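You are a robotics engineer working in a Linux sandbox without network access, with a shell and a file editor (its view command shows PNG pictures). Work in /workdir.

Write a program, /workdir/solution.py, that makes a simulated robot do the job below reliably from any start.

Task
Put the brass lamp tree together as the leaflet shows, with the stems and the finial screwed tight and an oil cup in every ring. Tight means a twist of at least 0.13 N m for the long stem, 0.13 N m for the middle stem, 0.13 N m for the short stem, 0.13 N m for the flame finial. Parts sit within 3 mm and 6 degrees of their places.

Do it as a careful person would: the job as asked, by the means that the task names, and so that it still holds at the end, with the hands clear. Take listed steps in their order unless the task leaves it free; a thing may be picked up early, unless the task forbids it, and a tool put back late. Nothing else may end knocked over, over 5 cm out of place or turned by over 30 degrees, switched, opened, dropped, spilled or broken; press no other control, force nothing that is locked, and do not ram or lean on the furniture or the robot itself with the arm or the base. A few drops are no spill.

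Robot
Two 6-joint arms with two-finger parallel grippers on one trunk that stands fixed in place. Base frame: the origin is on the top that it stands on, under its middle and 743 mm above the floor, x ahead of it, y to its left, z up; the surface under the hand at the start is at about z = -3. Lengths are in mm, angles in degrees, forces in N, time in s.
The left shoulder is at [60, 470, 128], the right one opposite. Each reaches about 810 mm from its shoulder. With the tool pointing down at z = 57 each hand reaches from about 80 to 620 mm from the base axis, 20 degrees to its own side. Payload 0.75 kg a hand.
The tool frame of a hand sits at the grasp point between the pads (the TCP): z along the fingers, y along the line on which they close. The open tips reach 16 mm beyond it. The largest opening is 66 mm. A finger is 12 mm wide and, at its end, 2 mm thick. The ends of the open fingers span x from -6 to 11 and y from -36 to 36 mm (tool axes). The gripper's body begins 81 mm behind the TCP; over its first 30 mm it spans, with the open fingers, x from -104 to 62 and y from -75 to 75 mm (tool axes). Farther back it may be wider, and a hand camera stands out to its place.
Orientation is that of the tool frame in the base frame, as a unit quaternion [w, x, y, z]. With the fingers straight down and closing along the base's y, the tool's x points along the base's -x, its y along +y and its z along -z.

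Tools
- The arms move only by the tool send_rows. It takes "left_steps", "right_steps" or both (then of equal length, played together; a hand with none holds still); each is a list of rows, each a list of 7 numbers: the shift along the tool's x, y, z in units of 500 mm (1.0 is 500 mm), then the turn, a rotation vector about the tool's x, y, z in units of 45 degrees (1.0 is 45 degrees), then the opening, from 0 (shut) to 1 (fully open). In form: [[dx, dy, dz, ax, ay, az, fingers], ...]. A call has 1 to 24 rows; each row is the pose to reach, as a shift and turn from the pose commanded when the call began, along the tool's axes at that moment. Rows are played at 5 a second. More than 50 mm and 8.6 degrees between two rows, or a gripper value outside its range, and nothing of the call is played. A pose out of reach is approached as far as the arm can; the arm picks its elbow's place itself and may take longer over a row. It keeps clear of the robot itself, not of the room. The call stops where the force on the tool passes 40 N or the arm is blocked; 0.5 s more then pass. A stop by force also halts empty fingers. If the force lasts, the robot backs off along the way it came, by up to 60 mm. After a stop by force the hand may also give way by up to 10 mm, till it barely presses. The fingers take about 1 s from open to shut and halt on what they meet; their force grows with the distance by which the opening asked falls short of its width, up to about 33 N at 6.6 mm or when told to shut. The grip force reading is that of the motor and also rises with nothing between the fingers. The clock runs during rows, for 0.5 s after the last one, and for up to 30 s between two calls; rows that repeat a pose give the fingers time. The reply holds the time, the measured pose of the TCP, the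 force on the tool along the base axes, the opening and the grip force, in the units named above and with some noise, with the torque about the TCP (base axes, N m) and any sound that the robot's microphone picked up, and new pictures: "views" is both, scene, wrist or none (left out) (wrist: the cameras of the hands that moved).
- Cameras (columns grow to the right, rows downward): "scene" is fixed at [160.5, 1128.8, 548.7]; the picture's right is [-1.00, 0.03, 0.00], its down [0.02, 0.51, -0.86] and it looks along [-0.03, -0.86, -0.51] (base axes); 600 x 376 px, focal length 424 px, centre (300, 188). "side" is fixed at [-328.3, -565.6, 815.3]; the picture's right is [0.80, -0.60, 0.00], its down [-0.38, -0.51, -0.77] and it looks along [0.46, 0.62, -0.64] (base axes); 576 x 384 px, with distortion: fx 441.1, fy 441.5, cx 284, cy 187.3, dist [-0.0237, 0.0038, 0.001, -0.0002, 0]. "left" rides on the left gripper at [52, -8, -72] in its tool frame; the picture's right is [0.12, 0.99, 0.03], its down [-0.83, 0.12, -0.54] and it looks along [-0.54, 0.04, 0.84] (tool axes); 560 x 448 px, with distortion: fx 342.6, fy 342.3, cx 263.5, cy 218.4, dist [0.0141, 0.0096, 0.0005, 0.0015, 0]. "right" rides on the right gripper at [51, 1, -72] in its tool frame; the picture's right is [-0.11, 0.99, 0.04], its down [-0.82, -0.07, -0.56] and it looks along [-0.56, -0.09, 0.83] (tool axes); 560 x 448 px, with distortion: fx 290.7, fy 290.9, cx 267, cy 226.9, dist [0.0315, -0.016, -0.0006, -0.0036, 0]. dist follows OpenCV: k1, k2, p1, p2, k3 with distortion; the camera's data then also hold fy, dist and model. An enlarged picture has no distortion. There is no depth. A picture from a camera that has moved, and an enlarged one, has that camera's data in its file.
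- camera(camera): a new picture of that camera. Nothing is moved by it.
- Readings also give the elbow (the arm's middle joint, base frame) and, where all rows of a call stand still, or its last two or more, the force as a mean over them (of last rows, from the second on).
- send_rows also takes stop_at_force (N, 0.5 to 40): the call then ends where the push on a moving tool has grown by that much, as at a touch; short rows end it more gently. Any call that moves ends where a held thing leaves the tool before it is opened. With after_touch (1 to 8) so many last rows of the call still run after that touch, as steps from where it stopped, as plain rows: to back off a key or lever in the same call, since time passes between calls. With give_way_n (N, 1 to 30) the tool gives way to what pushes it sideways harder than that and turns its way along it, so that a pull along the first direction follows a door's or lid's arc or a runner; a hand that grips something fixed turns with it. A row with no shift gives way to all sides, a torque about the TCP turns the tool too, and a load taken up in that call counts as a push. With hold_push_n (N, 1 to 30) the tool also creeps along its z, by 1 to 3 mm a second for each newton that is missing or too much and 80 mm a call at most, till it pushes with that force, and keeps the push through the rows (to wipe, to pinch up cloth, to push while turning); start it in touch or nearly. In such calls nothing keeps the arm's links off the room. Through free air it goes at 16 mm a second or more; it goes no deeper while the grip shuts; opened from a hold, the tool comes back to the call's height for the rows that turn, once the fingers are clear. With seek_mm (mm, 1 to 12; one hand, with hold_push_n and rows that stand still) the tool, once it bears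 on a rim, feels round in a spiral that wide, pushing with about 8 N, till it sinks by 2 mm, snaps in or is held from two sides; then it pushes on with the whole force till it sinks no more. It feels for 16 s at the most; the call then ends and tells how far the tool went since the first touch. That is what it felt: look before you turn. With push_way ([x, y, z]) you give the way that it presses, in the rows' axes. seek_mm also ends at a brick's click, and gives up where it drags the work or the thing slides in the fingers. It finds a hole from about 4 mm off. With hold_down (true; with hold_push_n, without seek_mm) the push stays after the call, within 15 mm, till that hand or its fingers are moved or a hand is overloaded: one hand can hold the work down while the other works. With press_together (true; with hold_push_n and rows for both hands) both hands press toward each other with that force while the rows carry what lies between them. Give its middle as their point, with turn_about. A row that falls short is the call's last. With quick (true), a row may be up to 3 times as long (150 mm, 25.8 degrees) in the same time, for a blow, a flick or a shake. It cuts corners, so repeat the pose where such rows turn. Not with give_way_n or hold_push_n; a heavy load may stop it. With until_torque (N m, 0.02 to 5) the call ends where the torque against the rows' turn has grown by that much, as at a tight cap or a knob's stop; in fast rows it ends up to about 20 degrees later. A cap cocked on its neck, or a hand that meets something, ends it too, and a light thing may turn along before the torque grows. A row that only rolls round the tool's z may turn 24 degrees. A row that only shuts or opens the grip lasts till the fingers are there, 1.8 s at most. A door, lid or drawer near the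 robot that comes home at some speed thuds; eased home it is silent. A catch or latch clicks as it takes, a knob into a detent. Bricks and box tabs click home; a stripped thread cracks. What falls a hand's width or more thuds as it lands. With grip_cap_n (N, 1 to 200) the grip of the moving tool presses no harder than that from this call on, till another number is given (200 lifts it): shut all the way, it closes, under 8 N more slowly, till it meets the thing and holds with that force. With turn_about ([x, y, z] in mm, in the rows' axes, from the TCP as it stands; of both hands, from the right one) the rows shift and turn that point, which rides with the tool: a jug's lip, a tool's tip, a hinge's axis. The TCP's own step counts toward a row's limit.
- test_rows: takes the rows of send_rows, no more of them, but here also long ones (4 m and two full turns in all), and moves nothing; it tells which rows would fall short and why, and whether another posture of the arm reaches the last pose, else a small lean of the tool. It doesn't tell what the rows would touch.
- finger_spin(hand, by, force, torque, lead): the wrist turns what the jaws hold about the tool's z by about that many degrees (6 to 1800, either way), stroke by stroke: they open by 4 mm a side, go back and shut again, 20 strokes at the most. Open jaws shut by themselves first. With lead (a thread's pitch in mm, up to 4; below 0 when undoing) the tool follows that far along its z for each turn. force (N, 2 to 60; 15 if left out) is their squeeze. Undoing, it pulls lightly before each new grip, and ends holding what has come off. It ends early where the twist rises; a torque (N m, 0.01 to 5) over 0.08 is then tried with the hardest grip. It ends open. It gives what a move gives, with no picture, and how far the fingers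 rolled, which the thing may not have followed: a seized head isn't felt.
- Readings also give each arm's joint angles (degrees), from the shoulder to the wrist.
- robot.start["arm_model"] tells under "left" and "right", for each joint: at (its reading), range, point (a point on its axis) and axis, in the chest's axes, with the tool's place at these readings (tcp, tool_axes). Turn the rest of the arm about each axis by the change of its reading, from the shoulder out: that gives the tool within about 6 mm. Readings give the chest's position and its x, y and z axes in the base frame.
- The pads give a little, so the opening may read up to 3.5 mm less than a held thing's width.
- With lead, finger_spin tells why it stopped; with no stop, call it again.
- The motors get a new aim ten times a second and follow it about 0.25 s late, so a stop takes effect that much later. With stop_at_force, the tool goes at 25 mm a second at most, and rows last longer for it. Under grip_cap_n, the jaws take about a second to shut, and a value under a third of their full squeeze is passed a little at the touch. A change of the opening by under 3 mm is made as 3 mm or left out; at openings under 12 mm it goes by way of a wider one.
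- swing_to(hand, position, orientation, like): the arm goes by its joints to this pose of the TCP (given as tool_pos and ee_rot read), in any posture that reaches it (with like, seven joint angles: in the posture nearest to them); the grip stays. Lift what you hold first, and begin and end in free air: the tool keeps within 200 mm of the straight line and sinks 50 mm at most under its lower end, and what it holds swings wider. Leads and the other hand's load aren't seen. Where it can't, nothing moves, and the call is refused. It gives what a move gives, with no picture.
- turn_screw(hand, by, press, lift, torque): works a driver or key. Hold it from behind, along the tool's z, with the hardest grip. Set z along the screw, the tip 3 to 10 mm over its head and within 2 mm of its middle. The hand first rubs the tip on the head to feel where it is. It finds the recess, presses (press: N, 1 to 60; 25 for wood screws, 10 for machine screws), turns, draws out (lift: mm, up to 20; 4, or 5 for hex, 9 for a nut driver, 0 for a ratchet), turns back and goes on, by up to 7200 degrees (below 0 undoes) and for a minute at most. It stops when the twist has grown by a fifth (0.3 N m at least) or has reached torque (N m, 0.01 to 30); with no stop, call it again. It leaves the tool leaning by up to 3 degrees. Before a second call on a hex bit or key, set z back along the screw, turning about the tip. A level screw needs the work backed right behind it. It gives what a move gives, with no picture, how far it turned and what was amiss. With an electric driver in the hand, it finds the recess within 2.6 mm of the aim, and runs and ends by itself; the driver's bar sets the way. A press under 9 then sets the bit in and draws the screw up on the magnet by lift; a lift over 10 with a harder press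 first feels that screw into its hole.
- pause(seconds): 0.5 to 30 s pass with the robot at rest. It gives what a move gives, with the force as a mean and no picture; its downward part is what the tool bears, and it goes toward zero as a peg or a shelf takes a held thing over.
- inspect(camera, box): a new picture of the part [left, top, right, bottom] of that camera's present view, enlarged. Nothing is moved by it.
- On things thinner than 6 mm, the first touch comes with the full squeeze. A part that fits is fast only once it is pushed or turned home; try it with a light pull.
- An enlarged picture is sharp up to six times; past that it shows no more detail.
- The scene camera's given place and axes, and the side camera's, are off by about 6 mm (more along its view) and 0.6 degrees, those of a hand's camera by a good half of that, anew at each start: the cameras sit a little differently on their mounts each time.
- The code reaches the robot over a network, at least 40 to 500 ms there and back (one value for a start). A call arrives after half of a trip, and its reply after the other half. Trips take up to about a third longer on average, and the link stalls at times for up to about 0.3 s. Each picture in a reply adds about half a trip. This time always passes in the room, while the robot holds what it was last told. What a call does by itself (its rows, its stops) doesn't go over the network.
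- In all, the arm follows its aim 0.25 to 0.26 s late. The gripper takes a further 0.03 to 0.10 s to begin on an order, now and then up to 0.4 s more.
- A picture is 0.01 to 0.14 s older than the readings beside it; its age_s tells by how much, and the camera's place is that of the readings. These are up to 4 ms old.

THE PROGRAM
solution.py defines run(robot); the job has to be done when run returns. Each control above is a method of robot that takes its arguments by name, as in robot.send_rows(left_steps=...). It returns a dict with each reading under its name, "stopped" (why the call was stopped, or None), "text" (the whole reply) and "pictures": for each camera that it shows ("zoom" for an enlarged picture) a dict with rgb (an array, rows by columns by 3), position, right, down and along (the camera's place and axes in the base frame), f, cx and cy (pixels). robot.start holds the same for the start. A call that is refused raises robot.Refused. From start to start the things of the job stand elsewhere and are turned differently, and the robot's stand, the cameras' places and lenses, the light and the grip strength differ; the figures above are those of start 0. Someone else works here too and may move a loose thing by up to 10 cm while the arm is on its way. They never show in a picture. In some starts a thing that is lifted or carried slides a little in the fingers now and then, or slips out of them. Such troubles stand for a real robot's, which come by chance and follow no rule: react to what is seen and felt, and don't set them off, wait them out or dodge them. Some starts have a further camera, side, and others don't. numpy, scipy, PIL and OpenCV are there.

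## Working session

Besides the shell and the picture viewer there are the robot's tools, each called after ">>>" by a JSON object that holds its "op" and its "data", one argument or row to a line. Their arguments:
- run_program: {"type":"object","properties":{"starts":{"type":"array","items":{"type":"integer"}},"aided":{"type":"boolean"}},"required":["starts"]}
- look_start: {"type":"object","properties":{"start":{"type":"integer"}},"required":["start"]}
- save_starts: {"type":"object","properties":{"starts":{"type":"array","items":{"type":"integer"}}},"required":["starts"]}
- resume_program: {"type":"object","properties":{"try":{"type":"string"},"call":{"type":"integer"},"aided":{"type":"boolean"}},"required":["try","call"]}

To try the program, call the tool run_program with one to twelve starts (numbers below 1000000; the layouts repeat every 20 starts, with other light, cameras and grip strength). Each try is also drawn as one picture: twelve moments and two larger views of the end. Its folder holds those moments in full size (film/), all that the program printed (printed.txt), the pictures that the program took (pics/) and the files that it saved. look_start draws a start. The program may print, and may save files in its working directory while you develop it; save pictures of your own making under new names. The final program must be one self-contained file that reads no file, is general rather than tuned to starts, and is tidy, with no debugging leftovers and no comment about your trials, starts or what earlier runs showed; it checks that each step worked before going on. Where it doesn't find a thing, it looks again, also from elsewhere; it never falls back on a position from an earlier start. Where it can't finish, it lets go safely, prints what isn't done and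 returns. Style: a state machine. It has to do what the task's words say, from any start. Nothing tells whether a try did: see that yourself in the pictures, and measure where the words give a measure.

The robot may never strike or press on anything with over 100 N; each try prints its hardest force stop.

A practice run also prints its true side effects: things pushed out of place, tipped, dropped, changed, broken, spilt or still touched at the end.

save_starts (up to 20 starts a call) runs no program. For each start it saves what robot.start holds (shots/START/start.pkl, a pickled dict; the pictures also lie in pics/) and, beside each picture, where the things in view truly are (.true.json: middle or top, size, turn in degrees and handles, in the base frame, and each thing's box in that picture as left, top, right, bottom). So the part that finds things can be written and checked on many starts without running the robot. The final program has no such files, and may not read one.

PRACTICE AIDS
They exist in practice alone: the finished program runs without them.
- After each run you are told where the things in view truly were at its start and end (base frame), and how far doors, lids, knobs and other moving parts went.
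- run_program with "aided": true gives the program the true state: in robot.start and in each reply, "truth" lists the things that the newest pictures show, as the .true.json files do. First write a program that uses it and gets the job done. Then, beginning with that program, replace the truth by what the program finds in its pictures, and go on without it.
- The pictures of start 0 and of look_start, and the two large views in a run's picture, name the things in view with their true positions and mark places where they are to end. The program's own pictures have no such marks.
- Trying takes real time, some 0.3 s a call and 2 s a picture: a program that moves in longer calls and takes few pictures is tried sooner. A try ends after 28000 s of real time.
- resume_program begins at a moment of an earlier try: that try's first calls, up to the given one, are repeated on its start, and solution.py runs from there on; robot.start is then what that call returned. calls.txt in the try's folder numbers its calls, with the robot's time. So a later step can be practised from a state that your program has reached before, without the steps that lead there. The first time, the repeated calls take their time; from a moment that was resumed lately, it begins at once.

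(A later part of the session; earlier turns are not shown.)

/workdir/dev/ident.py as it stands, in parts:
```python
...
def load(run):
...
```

```bash
cd /workdir && cat src/c_vision.py src/f_world.py
```

```text
# --------------------------------------------------------------------------------------
# Pictures: brass blobs, and the fit of a part's outline and rims to the edges in a picture
# --------------------------------------------------------------------------------------

BRASS = 0.2     # least redness of brass; the table and the robot have less


class View:
    """One picture and its lens. Points are in the camera's frame."""

    def __init__(self, picture):
        self.focal = np.array([picture["f"], picture.get("fy", picture["f"])])
        self.centre = np.array([picture["cx"], picture["cy"]]) - 0.5
        self.distortion = np.array(picture.get("dist", np.zeros(5)), float)
        axes = np.column_stack([picture["right"], picture["down"], picture["along"]])
        self.given = pose(picture["position"], Rotation.from_matrix(axes).as_matrix())
        self.image = cv2.GaussianBlur(np.asarray(picture["rgb"], np.float32), (0, 0), 0.9)
        red, blue = self.image[..., 0], self.image[..., 2]
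        self.redness = (red - blue) / (red + blue + 12)
        self.size = np.array(red.shape[::-1])
        self.hidden = np.zeros(red.shape, bool)

    def project(self, points):
        x, y = (points[:, :2] / np.maximum(points[:, 2:], 5.0)).T
        k1, k2, p1, p2, k3 = self.distortion
        r = np.minimum(x * x + y * y, 2.0)
        gain = 1 + r * (k1 + r * (k2 + r * k3))
        return self.centre + self.focal * np.column_stack([
            x * gain + 2 * p1 * x * y + p2 * (r + 2 * x * x),
            y * gain + 2 * p2 * x * y + p1 * (r + 2 * y * y)])

    def rays(self, pixels):
        flat = (np.asarray(pixels, float).reshape(-1, 1, 2) - self.centre) / self.focal
        flat = cv2.undistortPoints(flat, np.eye(3), self.distortion).reshape(-1, 2)
        return np.column_stack([flat, np.ones(len(flat))])

    def shows(self, pixels, border=3):
        inside = ((pixels > border) & (pixels < self.size - 1 - border)).all(axis=1)
        columns, rows = np.clip(np.rint(pixels), 0, self.size - 1).astype(int).T
        return inside & ~self.hidden[rows, columns]

    def paint(self, pieces, margin=0):
        """Mask of the pixels that these convex pieces cover."""
        mask = np.zeros(self.hidden.shape, np.uint8)
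        for piece in pieces:
            if piece[:, 2].max() > 10:
                hull = cv2.convexHull(np.rint(self.project(piece) * 8).astype(np.int32))
                cv2.fillConvexPoly(mask, hull, 1, shift=3)
        return cv2.dilate(mask, np.ones((2 * margin + 1,) * 2, np.uint8)) > 0

    def blobs(self, least):
        """Masks of the patches of brass, holes filled, the largest first."""
        red, green = self.image[..., 0], self.image[..., 1]
        brass = ((self.redness > BRASS) | ((red > 200) & (red > 0.93 * green))) & ~self.hidden
        brass = cv2.morphologyEx(brass.astype(np.uint8), cv2.MORPH_CLOSE, np.ones((3, 3), np.uint8))
        borders = cv2.findContours(brass, cv2.RETR_EXTERNAL, cv2.CHAIN_APPROX_SIMPLE)[0]
        borders = sorted((b for b in borders if cv2.contourArea(b) > least), key=cv2.contourArea)
        return [cv2.drawContours(np.zeros_like(brass), [b], 0, 1, -1) > 0 for b in reversed(borders)]

    def edges(self, pixels, normals, outline, reach):
        """All edges that cross the normals: whose normal, how far along it, and how clear."""
        steps = np.arange(-reach - 3, reach + 3.1, 0.5)
        grid = (pixels[:, None] + steps[:, None] * normals[:, None]).astype(np.float32)
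        along = (normals[:, None, ::-1] * [1.5, -1.5]).astype(np.float32)
        one, two = (cv2.remap(self.image, grid + side, None, cv2.INTER_LINEAR,
                              borderMode=cv2.BORDER_REPLICATE) for side in (along, -along))
        colours = (one + two) / 2
        level = colours.mean(axis=2)[:, 5:-5] + 25
        slope = norm(colours[:, 6:-4] - colours[:, 4:-6], axis=2)
        skew = norm(one - two, axis=2)[:, 6:-6] / 3
        before, here, after = slope[:, :-2], slope[:, 1:-1], slope[:, 2:]
        contrast = here / level[:, 1:-1]
        peaks = np.nonzero((here >= before) & (here > after) & (contrast > 0.03) & (here > 2 * skew))
        redness = (colours[..., 0] - colours[..., 2]) / (colours[..., 0] + colours[..., 2] + 12)
        leaves_brass = np.clip(np.minimum(redness[:, :-12], 1.5 * BRASS) - redness[:, 12:], 0, 0.25)
        strengths = (contrast / (contrast + 0.08) + 3 * outline[:, None] * leaves_brass)[peaks]
        fine = 0.25 * (before - after)[peaks] / (before - 2 * here + after)[peaks]
        return peaks[0], steps[6:-6][peaks[1]] + fine, strengths


def contour(view, part, frame, count=300):
    """What shows of a part's outline and rims: points, pixels, normals and rim numbers (0: outline)."""
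    shapes = part.pieces + [rim for rim in part.rims if rim[0, 2] < inverse(frame)[2, 3]]
    points = apply(frame, np.vstack(shapes))
    pixels = view.project(points)
    first = np.cumsum([0] + [len(shape) for shape in shapes])
    hulls = [a + cv2.convexHull(pixels[a:b].astype(np.float32), returnPoints=False)[:, 0]
             for a, b in zip(first, first[1:])]
    start, end = np.concatenate(hulls), np.concatenate([np.roll(hull, -1) for hull in hulls])
    bounds = np.cumsum([0] + [len(hull) for hull in hulls])
    sides = bounds[:len(part.pieces) + 1]
    way = pixels[end] - pixels[start]
    length = norm(way, axis=1) + 1e-9
    normals = way[:, ::-1] * [1, -1] / length[:, None]
    run = np.concatenate([[0], np.cumsum(length)])
    spacing = max(3.0, run[-1] / (2 * count))
    marks = np.arange(0.01, run[-1], spacing)
    side = np.searchsorted(run, marks) - 1
    share = ((marks - run[side]) / length[side])[:, None]
    samples = points[start[side]] * (1 - share) + points[end[side]] * share
    spots = view.project(samples)
    walls = slice(0, sides[-1])
    beyond = (spots + 0.4 * normals[side]) @ normals[walls].T - (normals * pixels[start]).sum(1)[walls]
    covered = np.maximum.reduceat(beyond, sides[:-1], axis=1) < 0.1
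    rim = np.searchsorted(bounds[len(part.pieces):], side, side="right")
    tops = np.array([piece[:, 2].max() for piece in part.pieces])
    lower = ((samples - frame[:3, 3]) @ frame[:3, 2])[:, None] < tops - 0.5
    keep = ~(covered & ((rim == 0)[:, None] | lower)).any(axis=1) & view.shows(spots)
    return samples[keep], spots[keep], normals[side][keep], rim[keep]


def slide(view, part, frame, distance):
    """The frame moved across the line of sight to where the contour meets the most edges."""
    _, pixels, normals, _ = contour(view, part, frame, count=200)
    reach = distance * view.focal[0] / frame[2, 3]
    step = max(1.0, reach / 22)
    small = cv2.resize(view.image, None, fx=1 / step, fy=1 / step, interpolation=cv2.INTER_AREA)
    small = np.log(cv2.GaussianBlur(small, (0, 0), 0.6) + 25)
    slope = cv2.Sobel(small, -1, 1, 0) + 1j * cv2.Sobel(small, -1, 0, 1)
    grain = (slope ** 2).sum(axis=2)
    span = int(reach / step) + 1
    grain = np.pad(grain / (np.abs(grain) + 0.25), span + 1)
    columns, rows = np.rint((pixels + 0.5) / step + 0.5).astype(int).T
    score = np.zeros((2 * span + 1,) * 2)
    for row, column, turn in zip(rows, columns, (normals @ [1, -1j]) ** 2):
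        score += (grain[row:row + 2 * span + 1, column:column + 2 * span + 1] * turn).real
    shifts = np.stack(np.meshgrid(*[np.arange(-span, span + 1)] * 2), axis=2).reshape(-1, 2)
    best = np.argmax(score.ravel() * (1 - 0.15 * (shifts ** 2).sum(axis=1) / span ** 2))
    return shifted(frame, [*(shifts[best] * step * frame[2, 3] / view.focal), 0])


Match = collections.namedtuple("Match", "frame information quality")


def fit(view, part, frame, reaches=(14, 8, 3), spread=(5, 5, 5, 3, 3, 3)):
    """Refine a part's frame on the picture's edges; quality is the share of its contour found."""
    prior = np.diag(1 / np.square(spread, dtype=float))
    dice = np.random.default_rng(0)
    moved = np.zeros(6)
    for reach in reaches:
        points, pixels, normals, rim = contour(view, part, frame)
        rows, offsets, strengths = view.edges(pixels, normals, rim == 0, reach) if len(points) else ((),) * 3
        if len(rows) < 20:
            return Match(frame, prior, 0.0)
        push = np.column_stack([normals, -(normals * points[:, :2]).sum(axis=1) / points[:, 2]])
        push *= view.focal[0] / points[:, 2:]
        slopes = np.hstack([push, np.radians(np.cross(points - frame[:3, 3], push))])[rows]
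        shares = np.bincount(rim)[rim] ** -0.5
        shares /= shares.sum()
        votes, width = 100 * strengths * shares[rows], 0.9 + reach / 12
        picks = dice.choice(len(rows), (800, 6), p=votes / votes.sum())
        drawn = slopes[picks].transpose(0, 2, 1)
        changes = np.linalg.solve(drawn @ slopes[picks] + prior,
                                  drawn @ offsets[picks][..., None] - (prior @ moved)[:, None])[..., 0]
        changes[0] = 0
        scores = np.exp(-((changes @ slopes.T - offsets) / width).clip(-4, 4) ** 2 / 2) @ votes
        change = changes[np.argmax(scores - (changes + moved) ** 2 @ prior.diagonal() / 2)]
        for _ in range(5):
            weights = votes * np.exp(-((offsets - slopes @ change) / width) ** 2 / 2) / width ** 2
            information = slopes.T @ (slopes * weights[:, None])
            change = np.linalg.solve(information + prior, slopes.T @ (weights * offsets) - prior @ moved)
        frame, moved = nudged(frame, change), moved + change
    found = np.unique(rows[np.abs(offsets - slopes @ change) < 1.3])
    return Match(frame, information, float(shares[found].sum()))


# --------------------------------------------------------------------------------------
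# What is known of the table: the parts on it, the lamp so far, and what else is in the way
# --------------------------------------------------------------------------------------

CELL = 20.0
GROUND = np.stack(np.meshgrid(np.arange(-120, 801, CELL), np.arange(-900, 901, CELL), indexing="ij"), axis=2)
LEVELS = np.arange(0.0, 241, 40)    # ground not seen to be bare may be taken up to the last of these
OWN_GROUND = 170                    # nothing but the robot and the parts stands nearer than this
GOOD = 0.62                         # least score of a match that is believed


def posts(pieces):
    """Upright cylinders (x, y, radius, bottom, top) round these convex pieces."""
    result = np.zeros((len(pieces), 5))
    for row, piece in zip(result, pieces):
        low, high = piece.min(axis=0), piece.max(axis=0)
        row[:2] = (low + high)[:2] / 2
        row[2:] = norm(piece[:, :2] - row[:2], axis=1).max(), low[2], high[2]
    return result


def clearance(balls, cylinders):
    """The least gap between any ball and any cylinder, up to 40 mm."""
    x, y, radius, bottom, top = cylinders.T
    low, high = (balls[:, :3] - balls[:, 3:]).min(axis=0) - 40, (balls[:, :3] + balls[:, 3:]).max(axis=0) + 40
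    near = (x + radius > low[0]) & (x - radius < high[0]) & (y + radius > low[1]) & (y - radius < high[1])
    x, y, radius, bottom, top = cylinders[near & (top > low[2])].T
    beside = np.hypot(balls[:, :1] - x, balls[:, 1:2] - y) - radius
    above = np.maximum(balls[:, 2:3] - top, bottom - balls[:, 2:3])
    gaps = np.where((beside > 0) & (above > 0), np.hypot(beside, above), np.maximum(beside, above))
    return float((gaps - balls[:, 3:]).min(initial=40))


def on_level(view, camera, pixels, height):
    """Where the rays of these pixels meet a level plane."""
    rays = view.rays(pixels) @ camera[:3, :3].T
    return camera[:3, 3] + rays * (height - camera[2, 3]) / np.minimum(rays[:, 2:], -0.05)


def pixels_of(mask, stride=1):
    return np.argwhere(mask[::stride, ::stride])[:, ::-1] * stride


class World(Calibration):
    def __init__(self, robot):
        self.arms = [Arm(robot, "left"), Arm(robot, "right")]
        super().__init__(self.arms)
        self.things = []
        self.lamp = []      # Loads: the parts that are in place, with their frames in the room
        self.doubts = []    # places of brass that has not been recognised
        self.heights = np.full(GROUND.shape[:2], LEVELS[-1])

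    def other(self, arm):
        return self.arms[arm is self.arms[0]]

    def pieces_of(self, part, frame):
        return placed(frame, part.pieces, self.scale)

    def brass(self, but=None):
        """Convex pieces of all the parts whose place is known."""
        loads = self.lamp + [(t.part, self.frame_of(t)) for t in self.things if t is not but]
        return [piece for load in loads for piece in self.pieces_of(*load)]

    def load_balls(self, load):
        if load is None:
            return np.zeros((0, 4))
        points = load.part.points * self.scale
        points = points[np.unique(np.rint(points / 14), axis=0, return_index=True)[1]]
        return np.column_stack([apply(load.frame, points), np.full(len(points), 2.0)])

    def obstacles(self, arm, but=None):
        """Cylinders round everything that this arm must not touch."""
        heights = self.heights * (GROUND[..., 0] > OWN_GROUND)
        walls = heights > cv2.erode(heights, np.ones((3, 3)))
        ground = [(x, y, CELL / 2, -50, top) for (x, y), top in zip(GROUND[walls], heights[walls])]
        robot = [(0, 0, 47, -50, 55), (0, 0, 38, -50, 110), (-15, 0, 30, -50, 900), (0, 0, 2000, -50, self.table)]
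        for each in self.arms:
            robot += [(*each.shoulder[:2], 66, -50, 160), (*each.shoulder[:2], 100, -50, 20)]
        other = self.other(arm)
        robot += [(x, y, r + 10, z - r, z + r)
                  for x, y, z, r in other.balls(other.q, other.width, self.load_balls(other.load))]
        return np.vstack([np.reshape(ground + robot, (-1, 5)), posts(self.brass(but))])

    def map_ground(self, view, camera):
        """Whatever shows against the bare table, or lies under a known part, is free."""
        red, green = view.image[..., 0], view.image[..., 1]
        greenness = cv2.blur((green - red) / (green + red + 12), (3, 3))
        parts = view.paint(placed(inverse(camera), self.brass()), 7)
        bare = cv2.erode(((greenness > 0.045) | parts).astype(np.uint8), np.ones((3, 3))) > 0
        for level in LEVELS:
            points = apply(inverse(camera), np.insert(GROUND.reshape(-1, 2), 2, self.table + level, axis=1))
            pixels = view.project(points)
            free = view.shows(pixels) & (points[:, 2] > 50) & (norm(points, axis=1) < 2 * camera[2, 3])
            free[free] = bare[tuple(np.rint(pixels[free, ::-1]).astype(int).T)]
            self.heights[free.reshape(self.heights.shape) & (self.heights > level)] = level

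    def identify(self, view, camera, mask):
        """The part that explains a patch of brass best: score, thing and match."""
        pixels, guesses = pixels_of(mask, 3), []
        for part, tilt in [(part, tilt) for part in KIT for tilt in part.tilts]:
            middle = apply(self.frame_of(Thing(part, tilt, [0, 0, 0])), [0, 0, 0.5 * max(part.seat, 15)])
            ground = on_level(view, camera, pixels, middle[2])
            spots = (ground - ground.mean(axis=0)) @ [1, 1j, 0]
            order = 4 if part.rings else 2
            axis = np.angle((spots ** order).sum(), deg=True) / order
            for yaw in (axis, axis + 180)[:2 if tilt % 180 else 1]:
                thing = Thing(part, tilt, [*(ground.mean(axis=0) - rz(yaw) @ middle)[:2], yaw])
                frame = self.to_camera(camera, self.frame_of(thing))
                drawn = pixels_of(view.paint(placed(frame, part.pieces)) & ~view.hidden, 3)
                if 0.6 < len(drawn) / len(pixels) < 1.7:
                    seen, meant = (unit(view.rays(p.mean(axis=0))[0]) for p in (pixels, drawn))
                    distance = norm(ground.mean(axis=0) - camera[:3, 3]) / self.scale
                    moved = shifted(frame, distance * (seen * np.sqrt(len(drawn) / len(pixels)) - meant))
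                    guesses.append((likeness(view, mask, part, moved, frame), thing, moved, frame))
        results = [(0.0, None, None)]
        for _, thing, moved, frame in sorted(guesses, key=lambda guess: -guess[0])[:4]:
            match = fit(view, thing.part, moved, (30, 18, 12, 8, 3), (20, 20, 20, 5, 5, 5))
            results.append((match.quality * likeness(view, mask, thing.part, match.frame, frame), thing, match))
        return max(results, key=lambda result: result[0])

    def enter(self, arm, view, thing, match):
        """Note a part that has been recognised, as a new one or as one seen before."""
        for known in self.things:
            if (known.part, known.tilt) == (thing.part, thing.tilt) and norm((known.place - thing.place)[:2]) < 30:
                turn = 90 * round((known.place[2] - thing.place[2]) / 90) if thing.part.rings else 0
                thing, match = known, match._replace(frame=match.frame @ pose(rotation=rz(turn)))
                break
        else:
            self.things.append(thing)
        self.add(arm, view.q, thing, match)
        self.adjust()

    def scan(self, arm, repeats=2):
        """Look closely at every patch of brass in view that is not known, and at some that are."""
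        view = arm.picture()
        for mask in view.blobs(120):
            camera, pixels = arm.camera(view), pixels_of(mask)
            spot = on_level(view, camera, pixels.mean(axis=0), self.table + 12)[0]
            size = np.sqrt(len(pixels)) * apply(inverse(camera), spot)[2] / view.focal[0]
            if not 15 < size < 175 or angle_between(camera[:3, 3] - spot, UP) > 48:
                continue
            known = view.paint(placed(inverse(camera), self.brass()), 4)[mask].mean() > 0.8
            box = np.concatenate([pixels.min(axis=0) - 8, pixels.max(axis=0) + 9]).clip(0, np.tile(view.size, 2))
            whole = view.shows(pixels_of(cv2.dilate(mask.astype(np.uint8), np.ones((3, 3))))).all()
            if whole and (repeats > 0 or not known):
                repeats -= known
                close = arm.picture(box)
                middle = close.project(view.rays(pixels.mean(axis=0)))[0]
                masks = close.blobs(0.4 * len(pixels) * (close.focal[0] / view.focal[0]) ** 2)
                for patch in sorted(masks, key=lambda m: norm(pixels_of(m, 3).mean(axis=0) - middle))[:1]:
                    score, thing, match = self.identify(close, arm.camera(close), patch)
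                    if score > GOOD:
                        self.enter(arm, close, thing, match)
                        known = True
            if not known:
                self.doubts.append(spot)
        if sum(sighting.linkage is arm for sighting in self.sightings) > 1:
            self.map_ground(view, arm.camera(view))

    def match(self, arm, part, frame, distance, covers=()):
        """Enlarge the place where a part should be, and fit it within this distance of there."""
        guess = self.to_camera(arm.here() @ arm.eye(), frame)
        pixels = arm.lens.project(apply(guess, part.points))
        margin = 3 + distance * arm.lens.focal[0] / max(guess[2, 3], 50)
        box = np.concatenate([pixels.min(axis=0) - margin, pixels.max(axis=0) + margin])
        box = box.clip(0, np.tile(arm.lens.size, 2))
        if min(box[2:] - box[:2]) < 20:
            raise Trouble(f"the {part.name} is out of the camera's view")
        view = arm.picture(box)
        view.hidden |= view.paint(placed(inverse(arm.camera(view)), covers), int(view.focal[0] / 150))
        return view, fit(view, part, slide(view, part, guess, distance))

    def fused(self, arm, view, part, expected, match, spread):
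        """The frame in the room that agrees best with a match and with what was expected."""
        camera = arm.camera(view)
        guess = self.to_camera(camera, expected)
        axes = np.kron(np.eye(2), camera[:3, :3])
        prior = axes.T @ np.diag(1 / np.square(spread, dtype=float)) @ axes
        information = trust(match)
        change = np.linalg.solve(information + prior, information @ mismatch(part, guess, match.frame))
        return camera @ stretched(nudged(guess, change), self.scale)


def likeness(view, mask, part, frame, resting):
    """How well a part in this frame covers the mask, at about the size it has on the table."""
    drawn = view.paint(placed(frame, part.pieces)) & ~view.hidden
    size = np.log(norm(frame[:3, 3]) / norm(resting[:3, 3]))
    return (drawn & mask).sum() / (drawn | mask).sum() * np.exp(-(size / 0.22) ** 2)
```

```bash
cd /workdir && cat src/g_plan.py dev/hooks.py dev/e5.py dev/e6.py dev/e7.py dev/e8.py
```

```text
# --------------------------------------------------------------------------------------
# Choosing poses and ways for one arm
# --------------------------------------------------------------------------------------

DOWN = np.diag([-1.0, 1.0, -1.0])
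BACK_OFF = pose([0, 0, -50])
NO_LOAD = np.zeros((0, 4))

Choice = collections.namedtuple("Choice", "cost tool")
NO_CHOICE = Choice(np.inf, None)


def cheapest(choices):
    return min(choices, key=lambda choice: choice.cost, default=NO_CHOICE)


def spun(frame, step):
    """The frame at every step of a turn about the upright through its origin."""
    return [nudged(frame, np.array([0, 0, 0, 0, 0, angle])) for angle in range(0, 360, step)]


class Planner:
    def __init__(self, world, arm, but=None):
        self.world, self.arm = world, arm
        self.obstacles = world.obstacles(arm, but)
        self.load_balls = world.load_balls(arm.load)

    def gap(self, q):
        return clearance(self.arm.balls(q, self.arm.opening, self.load_balls), self.obstacles)

    def route(self, goal):
        """Joint angles to pass through on a clear way from where the arm is to the goal."""
        arm = self.arm
        nodes = [arm.q, goal]
        for q in (arm.q, goal):
            nodes += [arm.solve(shifted(arm.tool(q), rise * UP)) for rise in (45, 110)]
        for waist, radius, height in itertools.product((arm.q[0], goal[0], (arm.q[0] + goal[0]) / 2),
                                                       (190, 300, 410), (130, 220, 320)):
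            via = arm.solve(pose(arm.shoulder * [1, 1, 0] + direction(waist) * radius + height * UP, rz(waist) @ DOWN))
            if via is not None:
                nodes += [np.append(via[:5], q[5]) for q in (arm.q, goal)]
        nodes = np.array([node for node in nodes if node is not None])
        gaps = np.array([self.gap(node) for node in nodes])
        reach = np.array([8, 7, 6, 3.5, 3.5, 2])
        costs = norm((nodes[:, None] - nodes) * reach, axis=2) + 40
        wanted = np.append(np.minimum(gaps[:2] - 2, 20), np.full(len(nodes) - 2, 20))
        costs += 100 * np.add.outer(*[np.maximum(wanted - gaps, 0)] * 2)
        checked = set()
        while True:
            before = dijkstra(costs, indices=1, return_predecessors=True)[1]
            way = [0]
            while way[-1] != 1:
                way.append(before[way[-1]])
            fresh = set(zip(way, way[1:])) - checked
            if not fresh:
                return nodes[way[1:]]
            for a, b in fresh:
                length = norm((nodes[a] - nodes[b]) * reach)
                short = max(min(20, wanted[a] + 0.2 * length * share, wanted[b] + 0.2 * length * (1 - share))
                            - self.gap(nodes[a] + share * (nodes[b] - nodes[a]))
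                            for share in np.linspace(0, 1, 3 + int(length / 30))[1:-1])
                costs[a, b] = costs[b, a] = costs[a, b] + 150 * max(short, 0)
            checked |= fresh

    def strain(self, q):
        """How awkward a posture is: a straight elbow, a straight wrist, a long way to go."""
        return max(0, 60 - q[2]) * 0.5 + max(0, 30 - q[4]) * 0.7 + 0.02 * np.abs(q - self.arm.q).sum()

    def viewpoint(self, point, distance, side):
        """A tool pose from which the camera sees the point beyond the fingertips, from about this side."""
        eye = self.arm.eye()
        sight = eye[:3, :3] @ unit([0, -0.32, 1])
        wanted, choices = rz(side) @ ry(12) @ UP, []
        for yaw, lean in itertools.product(range(0, 360, 30), (-25, -10, 5, 20, 35)):
            turn = rz(yaw) @ ry(lean) @ turn_onto(DOWN @ sight, -UP) @ DOWN
            tool = pose(point - turn @ (sight * distance + eye[:3, 3]), turn)
            q = self.arm.solve(tool)
            if q is not None and self.gap(q) > 5:
                choices.append(Choice(angle_between(-turn @ sight, wanted) + self.strain(q) - self.gap(q) / 4, tool))
        return cheapest(choices)

    def station(self, tool, opening, lift):
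        """The cost of gripping or letting go in this pose, with room to back off and to lift."""
        postures = []
        for each in (shifted(tool, lift * UP), tool @ BACK_OFF, tool):
            postures.append(self.arm.solve(each))
            if postures[-1] is None:
                return NO_CHOICE
        gap = min(clearance(self.arm.balls(q, opening, NO_LOAD)[2:], self.obstacles) for q in postures)
        return Choice(max(self.strain(q) for q in postures) + 0.3 * max(0, 8 - gap) ** 2, tool)

    def grasps(self, thing):
        """Tool poses that take the thing by its grip, each with how far the tool leans."""
        part, frame = thing.part, self.world.frame_of(thing)
        middle = apply(frame, GRIPS[part][0] * self.world.scale * UP)
        yaws = (0, 180) if thing.tilt % 180 else range(45, 360, 90) if part.rings else range(0, 360, 20)
        for yaw, lean in itertools.product(yaws, range(-50, 51, 10)):
            turn = rz(thing.place[2] + yaw) @ ry(lean) @ DOWN
            lowest = self.world.table + 1.5 + 4.8 * abs(turn[2, 2]) + 5 * abs(turn[2, 0])
            yield pose(np.maximum(middle, [-np.inf, -np.inf, lowest]) - turn @ PAD, turn), abs(lean)


import pickle, time, traceback, builtins
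np.set_printoptions(precision=1,suppress=True,linewidth=200)
_LOG=[]; _N=[0]; _CLOCK=[0]; _REC=[]
def note(*a):
    line=f'[{_N[0]} t{_CLOCK[0]:.0f}] '+' '.join(f'{x:.2f}' if isinstance(x,float) else str(x) for x in a)
    with open('dev.txt','a') as f: f.write(line+'\n')
class Spy:
    def __init__(s,robot): s.r=robot; s.start=robot.start; s.Refused=robot.Refused
    def __getattr__(s,n):
        def f(**k):
            _N[0]+=1
            try: r=getattr(s.r,n)(**k)
            except s.Refused as e: note('REFUSED',n,e); raise
            _CLOCK[0]=r.get('clock',_CLOCK[0]); s.last=r
            extra=[l for l in r['text'].split('\n') if l.strip() and not re.match(r'(clock|left_|right_|chest|(left|right) joints allow|[\d.]+ times)',l)]
            if n not in('camera','inspect') and (r['stopped'] or len(extra)>1 or (extra and not re.fullmatch(r'.{0,12}rows?.{0,22}',extra[0]))): note('TEXT',n,' | '.join(extra)[:420])
            return r
        return f
def overlay(view,part,frame,text=''):
    im=np.ascontiguousarray(view.image[...,::-1]).astype(np.uint8).copy()
    im[view.hidden]=im[view.hidden]*0.75+np.array([50,0,0])
    P,uv,n,o=contour(view,part,frame,120)
    if len(P):
        r,off,st=view.edges(uv,n,o==0,2); ok=np.isin(np.arange(len(uv)),r[abs(off)<1.3])
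        for p,g in zip(uv,ok): cv2.circle(im,tuple(np.rint(p*8).astype(int)),11,(255,120,0) if g else (0,0,255),-1,cv2.LINE_AA,3)
    cv2.putText(im,text,(5,im.shape[0]-10),0,0.8,(255,255,255),2)
    return im
def hook(cls,name):
    def deco(g):
        f=getattr(cls,name); setattr(cls,name,lambda *a,**k:g(f,*a,**k))
    return deco
@hook(World,'identify')
def _(f,s,view,camera,mask):
    r=f(s,view,camera,mask)
    if r[1]:
        cv2.imwrite(f'i{_N[0]:04d}.jpg',overlay(view,r[1].part,r[2].frame,f'{_N[0]} {r[1].part.name} {r[0]:.2f}')); note('identify',r[1].part.name,r[1].tilt,r[1].place,float(r[0]),r[2].quality)
    return r
@hook(World,'match')
def _(f,s,arm,part,frame,distance,*a,**k):
    view,m=f(s,arm,part,frame,distance,*a,**k)
    cv2.imwrite(f'm{_N[0]:04d}.jpg',overlay(view,part,m.frame,f'{_N[0]} {part.name} {m.quality:.2f}'))
    note('match',arm.side,part.name,m.quality,'at',frame[:3,3],'off',mismatch(part,frame,arm.camera(view)@stretched(m.frame,s.scale)))
    _REC.append((_N[0],part.name,s.to_camera(arm.camera(view),frame),m.frame,m.quality,distance,np.packbits(view.hidden)))
    return view,m
@hook(Arm,'follow')
def _(f,s,path,*a,**k):
    goal=s.tool(path[-1]); r=f(s,path,*a,**k); L=s.robot.last
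    note('  move',s.side[0],len(path),goal[:3,3],'err',s.here()[:3,3]-goal[:3,3],'dq',np.array2string(s.q-path[-1],precision=2),'F',L[s.side+'_contact_force'],'w',s.width)
    return r
def pack(w):
    def th(t): return (t.part.name,t.tilt,t.place.tolist())
    T=list(dict.fromkeys(w.things+[s.thing for s in w.sightings]))
    return dict(n=_N[0],arms=[(a.errors.tolist(),a.mount.tolist(),a.way.tolist(),float(a.opening),a.load and (a.load.part.name,a.load.frame.tolist())) for a in w.arms],table=float(w.table),scale=float(w.scale),T=[th(t) for t in T],things=len(w.things),
      sightings=[(w.arms.index(s.linkage),s.q.tolist(),T.index(s.thing),s.frame.tolist(),s.information.tolist()) for s in w.sightings],lamp=[(l.part.name,l.frame.tolist()) for l in w.lamp],heights=w.heights.astype(int).tolist())
def checkpoint(w,tag):
    open(f'ck_{_N[0]:04d}.txt','w').write(repr(pack(w))); note('CHECKPOINT',tag)
def unpack(robot,d):
    BY={p.name:p for p in KIT}; robot.start=dict(robot.pause(seconds=0.5)); robot.start['pictures']={h:robot.camera(camera=h)['pictures'][h] for h in ('left','right')}; _N[0]+=d['n']
    w=World(robot)
    for a,(e,m,way,o,l) in zip(w.arms,d['arms']): a.errors[:]=e; a.mount=np.array(m); a.mount_quality=1; a.way=np.array(way); a.opening=o; a.load=l and Load(BY[l[0]],np.array(l[1]))
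    w.table,w.scale=d['table'],d['scale']; T=[Thing(BY[n],t,p) for n,t,p in d['T']]; w.things=T[:d['things']]
    w.sightings=[Sighting(w.arms[a],np.array(q),w.arms[a].loads(np.array(q)),T[t],np.array(f),np.array(i)) for a,q,t,f,i in d['sightings']]
    w.lamp=[Load(BY[n],np.array(f)) for n,f in d['lamp']]; w.heights=np.array(d['heights'],float)
    return w
def draw_map(w,name):
    im=cv2.resize((255-w.heights*(GROUND[...,0]>-999)).astype(np.uint8),None,fx=10,fy=10,interpolation=cv2.INTER_NEAREST); im=cv2.cvtColor(im,cv2.COLOR_GRAY2BGR)
    for x,y,r,lo,hi in posts(w.brass()): cv2.circle(im,(int((y+910)/2),int((x+130)/2)),int(r/2),(0,140,220),1)
    for p in w.doubts: cv2.circle(im,(int((p[1]+910)/2),int((p[0]+130)/2)),2,(0,0,255),-1)
    cv2.imwrite(name,im[::-1,::-1])
def run(robot):
    t=time.time()
    try: main(Spy(robot))
    except Exception: note(traceback.format_exc()[-1500:]); raise
    finally: pickle.dump(_REC,open('matches.pkl','wb')); note('END real',time.time()-t,'cpu',time.process_time())
def travel(w,arm,tool,but=None):
    arm.follow(Planner(w,arm,but).route(arm.solve(tool)))
def park(w,arm): travel(w,arm,pose([230,arm.shoulder[1]*1.1,290],DOWN))
def survey(w):
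    for arm in w.arms: arm.line(pose([*arm.here()[:2,3]*[.9,1]+[0,arm.shoulder[1]/12],290],DOWN),30)
    for arm in w.arms: park(w,arm)
    for arm in w.arms:
        sg=np.sign(arm.shoulder[1])
        for k,(x,y) in enumerate([(280,110),(480,110),(80,130),(120,290),(300,370),(500,370),(470,630),(270,620),(90,670)]):
            c=Planner(w,arm).viewpoint(np.array([x,sg*y,0.]),400,k*130)
            if c.tool is None: note('no viewpoint',x,y); continue
            travel(w,arm,c.tool); w.scan(arm)
        park(w,arm)
    note('table',float(w.table),'scale',w.scale*100)
    for a in w.arms: note(np.array2string(a.errors,precision=2))
    for t in w.things: note(t.part.name,t.tilt,t.place)
    draw_map(w,'map.png')
def main(robot):
    w=World(robot); survey(w); checkpoint(w,'surveyed')
class Hand:
    def __init__(s,w,arm): s.world,s.arm=w,arm
    def travel(s,tool):
        s.arm.follow(Planner(s.world,s.arm).route(s.arm.solve(tool)))
    def measure(s,thing):
        w,arm=s.world,s.arm
        view,m=w.match(arm,thing.part,w.frame_of(thing),12)
        if m.quality<GOOD: raise Trouble('lost')
        w.add(arm,view.q,thing,m); w.adjust()
        return w.fused(arm,view,thing.part,w.frame_of(thing),m,(10,10,.7,.2,.2,20))
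    def check_load(s,distance=5):
        w,arm=s.world,s.arm; part,frame=arm.load
        view,m=w.match(arm,part,arm.here()@frame,distance)
        if m.quality<0.5: raise Trouble('load')
        tool=arm.tool(view.q)
        arm.load=Load(part,inverse(tool)@w.fused(arm,view,part,tool@frame,m,(5,5,5,5,5,5)))
        note('in hand',apply(arm.load.frame,GRIPS[part][0]*w.scale*UP),'axis',arm.load.frame[:3,2]*57.3,'w',arm.width)
    def pick(s,thing,tool,lift=50):
        w,arm=s.world,s.arm; part=thing.part
        grasp=inverse(w.frame_of(thing))@tool; arm.opening=OPEN
        s.travel(tool@BACK_OFF); frame=s.measure(thing); tool=frame@grasp
        arm.grip(GRIPS[part][1]*w.scale+(7 if part is CROWN else 16))
        arm.line(tool@pose([0,0,-12])); arm.settle(tool@pose([0,0,-12]),PAD,1,3); arm.line(tool,5); arm.settle(tool,PAD,.5,1)
        arm.grip(0); L=arm.robot.last; note('gripped',arm.width,L[arm.side+'_grip_force'],'tool err',inverse(tool)[:3]@arm.here()[:,3])
        arm.load=Load(part,inverse(arm.here())@frame); w.things.remove(thing)
        arm.line(shifted(tool,lift*UP),12); s.check_load()
    def best_grasp(s,thing,lean=0):
        P=Planner(s.world,s.arm,thing)
        c=cheapest(P.station(t,GRIPS[thing.part][1]+16,50) for t,l in P.grasps(thing) if l==lean); note('grasp cost',float(c.cost)); return c.tool
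    def best_station(s,frames,lift=50):
        P=Planner(s.world,s.arm)
        c=cheapest(P.station(f@inverse(s.arm.load.frame),s.arm.width+16,lift) for f in frames); note('station cost',float(c.cost)); return c.tool
    def see(s,k,distance=6):
        w,arm=s.world,s.arm; part,frame=w.lamp[k]
        covers=[p for l in w.lamp[k+1:] for p in w.pieces_of(*l)]+[p for l in w.lamp[:k] for p in w.pieces_of(*l) if p[:,2].max()>frame[2,3]+part.height*w.scale+2]
        if arm.load: covers+=w.pieces_of(arm.load.part,arm.here()@arm.load.frame)
        view,m=w.match(arm,part,frame,distance,covers)
        if m.quality>0.5: w.lamp[k]=Load(part,w.fused(arm,view,part,frame,m,(5,5,1,.2,.2,5)))
        return w.lamp[k].frame
    def rep(s,tag,frame):
        f=s.arm.here()@s.arm.load.frame; L=s.arm.robot.last; note(tag,mismatch(DISH,frame,f),'F',L.get(s.arm.side+'_contact_force'),'T',L.get(s.arm.side+'_wrist_torque'),s.arm.width)
    def insert(s,frame,entry,step=20):
        w,arm=s.world,s.arm; tool=s.best_station(spun(frame,step),entry+20); tip=arm.load.frame[:3,3]
        s.travel(shifted(tool,(entry+25)*UP)); g=shifted(tool,(entry+3)*UP); arm.line(g,8); arm.settle(g,tip,.25,1.5); s.rep('above',frame)
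        for d in (0,2,4,6):
            arm.line(shifted(arm.tool(arm.aim),-(3 if d==0 else 2)*UP),2,True); s.rep('down',frame)
        if (arm.here()@arm.load.frame)[2,3]-frame[2,3]>entry-2.5:
            arm.send([np.eye(4)]*4,hold_push_n=4,seek_mm=3); s.rep('sought',frame)
        arm.line(shifted(tool,-2*UP),5,True); s.rep('seated',frame)
        return tool
    def release(s,tool):
        w,arm=s.world,s.arm; part=arm.load.part
        w.lamp.append(Load(part,tool@arm.load.frame)); arm.load=None
        arm.grip(arm.width+(8 if part is CROWN else 14)); arm.line(tool@pose([0,0,-60]),12); arm.grip(OPEN); s.see(len(w.lamp)-1)
def find(w,part): return min((t for t in w.things if t.part is part),key=lambda t:norm(t.place[:2]-[300,300]))
def on(w,k):
    part,frame=w.lamp[k]; return shifted(frame,part.seat*w.scale*UP)
def main(robot):
    w=unpack(robot,STATE); H=Hand(w,w.arms[0]); arm=H.arm; foot=find(w,FOOT)
    for side in (0,120,240):
        H.travel(Planner(w,arm).viewpoint(w.frame_of(foot)[:3,3]+30*UP,220,side).tool); f=H.measure(foot)
    w.things.remove(foot); w.lamp.append(Load(FOOT,f))
    t=find(w,DISH); H.pick(t,H.best_grasp(t)); H.release(H.insert(on(w,0),40.5*w.scale))
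    t=find(w,COLLAR); H.pick(t,H.best_grasp(t)); H.release(H.insert(on(w,1),25.7*w.scale))
    checkpoint(w,'collar on')
def main(robot):
    w=unpack(robot,STATE); H=Hand(w,w.arms[0]); arm=H.arm; arm.line(shifted(arm.here(),70*UP)); out=[]
    cmd=arm.nearest(arm.command(arm.q),arm.q)
    def step(j,d,rows=1):
        nonlocal cmd
        n=cmd.copy(); n[j]+=d; r=arm.send([inverse(arm.links(cmd)[6])@arm.links(n)[6]]*rows); cmd=n; out.append((j,cmd.copy(),r['left_tool_pos'],arm.q.copy(),r['clock']))
    for j in (0,1,2,3,4):
        u=0.1 if j<3 else 0.06
        step(j,2,3)
        for d in [0]*3+[u]*8+[-u]*18+[0]*3+[3*u]*6+[-6*u]*3: step(j,d)
    pickle.dump(out,open('steps.pkl','wb'))
```

View /workdir/start0/pics/000_side.png

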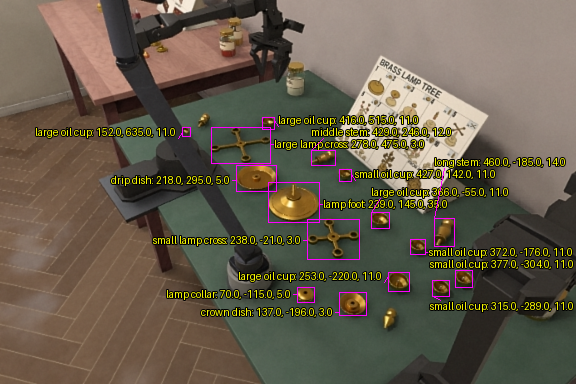

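```bash
cd /workdir && cat > /tmp/st.py <<'E'
import pickle,numpy as np
np.set_printoptions(precision=2,suppress=True,linewidth=250)
o=pickle.load(open('runs/009_start5/steps.pkl','rb'))
for j in range(5):
    r=[x for x in o if x[0]==j]
    c=np.array([x[1][j] for x in r]); m=np.array([x[3][j] for x in r])
    print('joint',j,'lag0',c[0]-m[0]); print(' c',' '.join('%5.2f'%v for v in c-c[0])); print(' m',' '.join('%5.2f'%v for v in m-c[0]))
    M=np.array([x[3] for x in r]); print(' others range',M.max(0)-M.min(0))
print(np.diff([x[4] for x in o])[:20])
E
python3 /tmp/st.py
```

```text
joint 0 lag0 0.2952473547679233
 c  0.00  0.00  0.00  0.00  0.10  0.20  0.30  0.40  0.50  0.60  0.70  0.80  0.70  0.60  0.50  0.40  0.30  0.20  0.10  0.00 -0.10 -0.20 -0.30 -0.40 -0.50 -0.60 -0.70 -0.80 -0.90 -1.00 -1.00 -1.00 -1.00 -0.70 -0.40 -0.10  0.20  0.50  0.80  0.20 -0.40 -1.00
 m -0.30 -0.30 -0.30 -0.30 -0.27 -0.27 -0.07  0.00  0.20  0.20  0.36  0.36  0.36  0.36  0.36  0.36  0.36  0.33  0.33  0.22  0.14  0.05 -0.16 -0.31 -0.46 -0.48 -0.59 -0.69 -0.73 -0.77 -0.77 -0.77 -0.77 -0.76 -0.75 -0.59 -0.33  0.02  0.40  0.33 -0.30 -0.94
 others range [1.34 0.14 0.34 0.39 0.47 0.53]
joint 1 lag0 -0.472697306166431
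 c  0.00  0.00  0.00  0.00  0.10  0.20  0.30  0.40  0.50  0.60  0.70  0.80  0.70  0.60  0.50  0.40  0.30  0.20  0.10  0.00 -0.10 -0.20 -0.30 -0.40 -0.50 -0.60 -0.70 -0.80 -0.90 -1.00 -1.00 -1.00 -1.00 -0.70 -0.40 -0.10  0.20  0.50  0.80  0.20 -0.40 -1.00
 m  0.47  0.47  0.47  0.47  0.47  0.90  0.97  1.01  1.05  1.02  1.02  1.13  1.22  1.20  1.25  1.28  1.27  1.23  1.26  1.22  1.19  1.23  1.24  1.24  1.29  1.24  1.18  0.91  0.86  0.81  0.81  0.81  0.81  0.85  0.81  0.83  0.82  1.15  1.36  1.26  1.24  0.71
 others range [0.14 0.88 0.31 0.37 0.68 0.21]
joint 2 lag0 -0.10042092438175132
 c  0.00  0.00  0.00  0.00  0.10  0.20  0.30  0.40  0.50  0.60  0.70  0.80  0.70  0.60  0.50  0.40  0.30  0.20  0.10  0.00 -0.10 -0.20 -0.30 -0.40 -0.50 -0.60 -0.70 -0.80 -0.90 -1.00 -1.00 -1.00 -1.00 -0.70 -0.40 -0.10  0.20  0.50  0.80  0.20 -0.40 -1.00
 m  0.10  0.12  0.12  0.12  0.26  0.51  0.74  0.90  1.15  1.26  1.30  1.58  1.60  1.62  1.66  1.37  1.23  1.24  1.07  1.07  0.71  0.58  0.65  0.65  0.35  0.18  0.17  0.04 -0.28 -0.30 -0.30 -0.30 -0.30 -0.28 -0.16  0.16  0.20  0.88  1.29  1.30  0.50 -0.34
 others range [0.1  0.46 2.   0.28 0.79 0.2 ]
joint 3 lag0 0.30511498933253534
 c  0.00  0.00  0.00  0.00  0.06  0.12  0.18  0.24  0.30  0.36  0.42  0.48  0.42  0.36  0.30  0.24  0.18  0.12  0.06  0.00 -0.06 -0.12 -0.18 -0.24 -0.30 -0.36 -0.42 -0.48 -0.54 -0.60 -0.60 -0.60 -0.60 -0.42 -0.24 -0.06  0.12  0.30  0.48  0.12 -0.24 -0.60
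 m -0.31 -0.31 -0.31 -0.31 -0.31 -0.31 -0.31  0.06  0.06  0.06  0.06  0.21  0.31  0.26  0.26  0.26  0.11  0.11  0.11  0.11  0.11  0.11 -0.46 -0.46 -0.46 -0.46 -0.41 -0.36 -0.36 -0.36 -0.36 -0.36 -0.36 -0.36 -0.36 -0.36 -0.26  0.00  0.11  0.06 -0.05 -0.51
 others range [0.11 0.09 0.21 0.82 0.48 0.14]
joint 4 lag0 0.05961017338846375
 c  0.00  0.00  0.00  0.00  0.06  0.12  0.18  0.24  0.30  0.36  0.42  0.48  0.42  0.36  0.30  0.24  0.18  0.12  0.06  0.00 -0.06 -0.12 -0.18 -0.24 -0.30 -0.36 -0.42 -0.48 -0.54 -0.60 -0.60 -0.60 -0.60 -0.42 -0.24 -0.06  0.12  0.30  0.48  0.12 -0.24 -0.60
 m -0.06 -0.06 -0.06 -0.06 -0.06 -0.06 -0.06 -0.06  0.20  0.20  0.20  0.20  0.20  0.20  0.20  0.20  0.20  0.20  0.31  0.30  0.30  0.07  0.08 -0.30 -0.29 -0.29 -0.29 -0.30 -0.29 -0.29 -0.29 -0.29 -0.29 -0.29 -0.29 -0.41 -0.16 -0.16  0.19  0.03  0.04 -0.66
 others range [0.08 0.12 0.17 0.36 0.97 0.08]
[0.9 1.  0.9 1.  1.  0.9 1.  1.  0.9 1.  0.9 1.  0.9 1.  0.9 1.  1.  0.9 1.  0.9]
```

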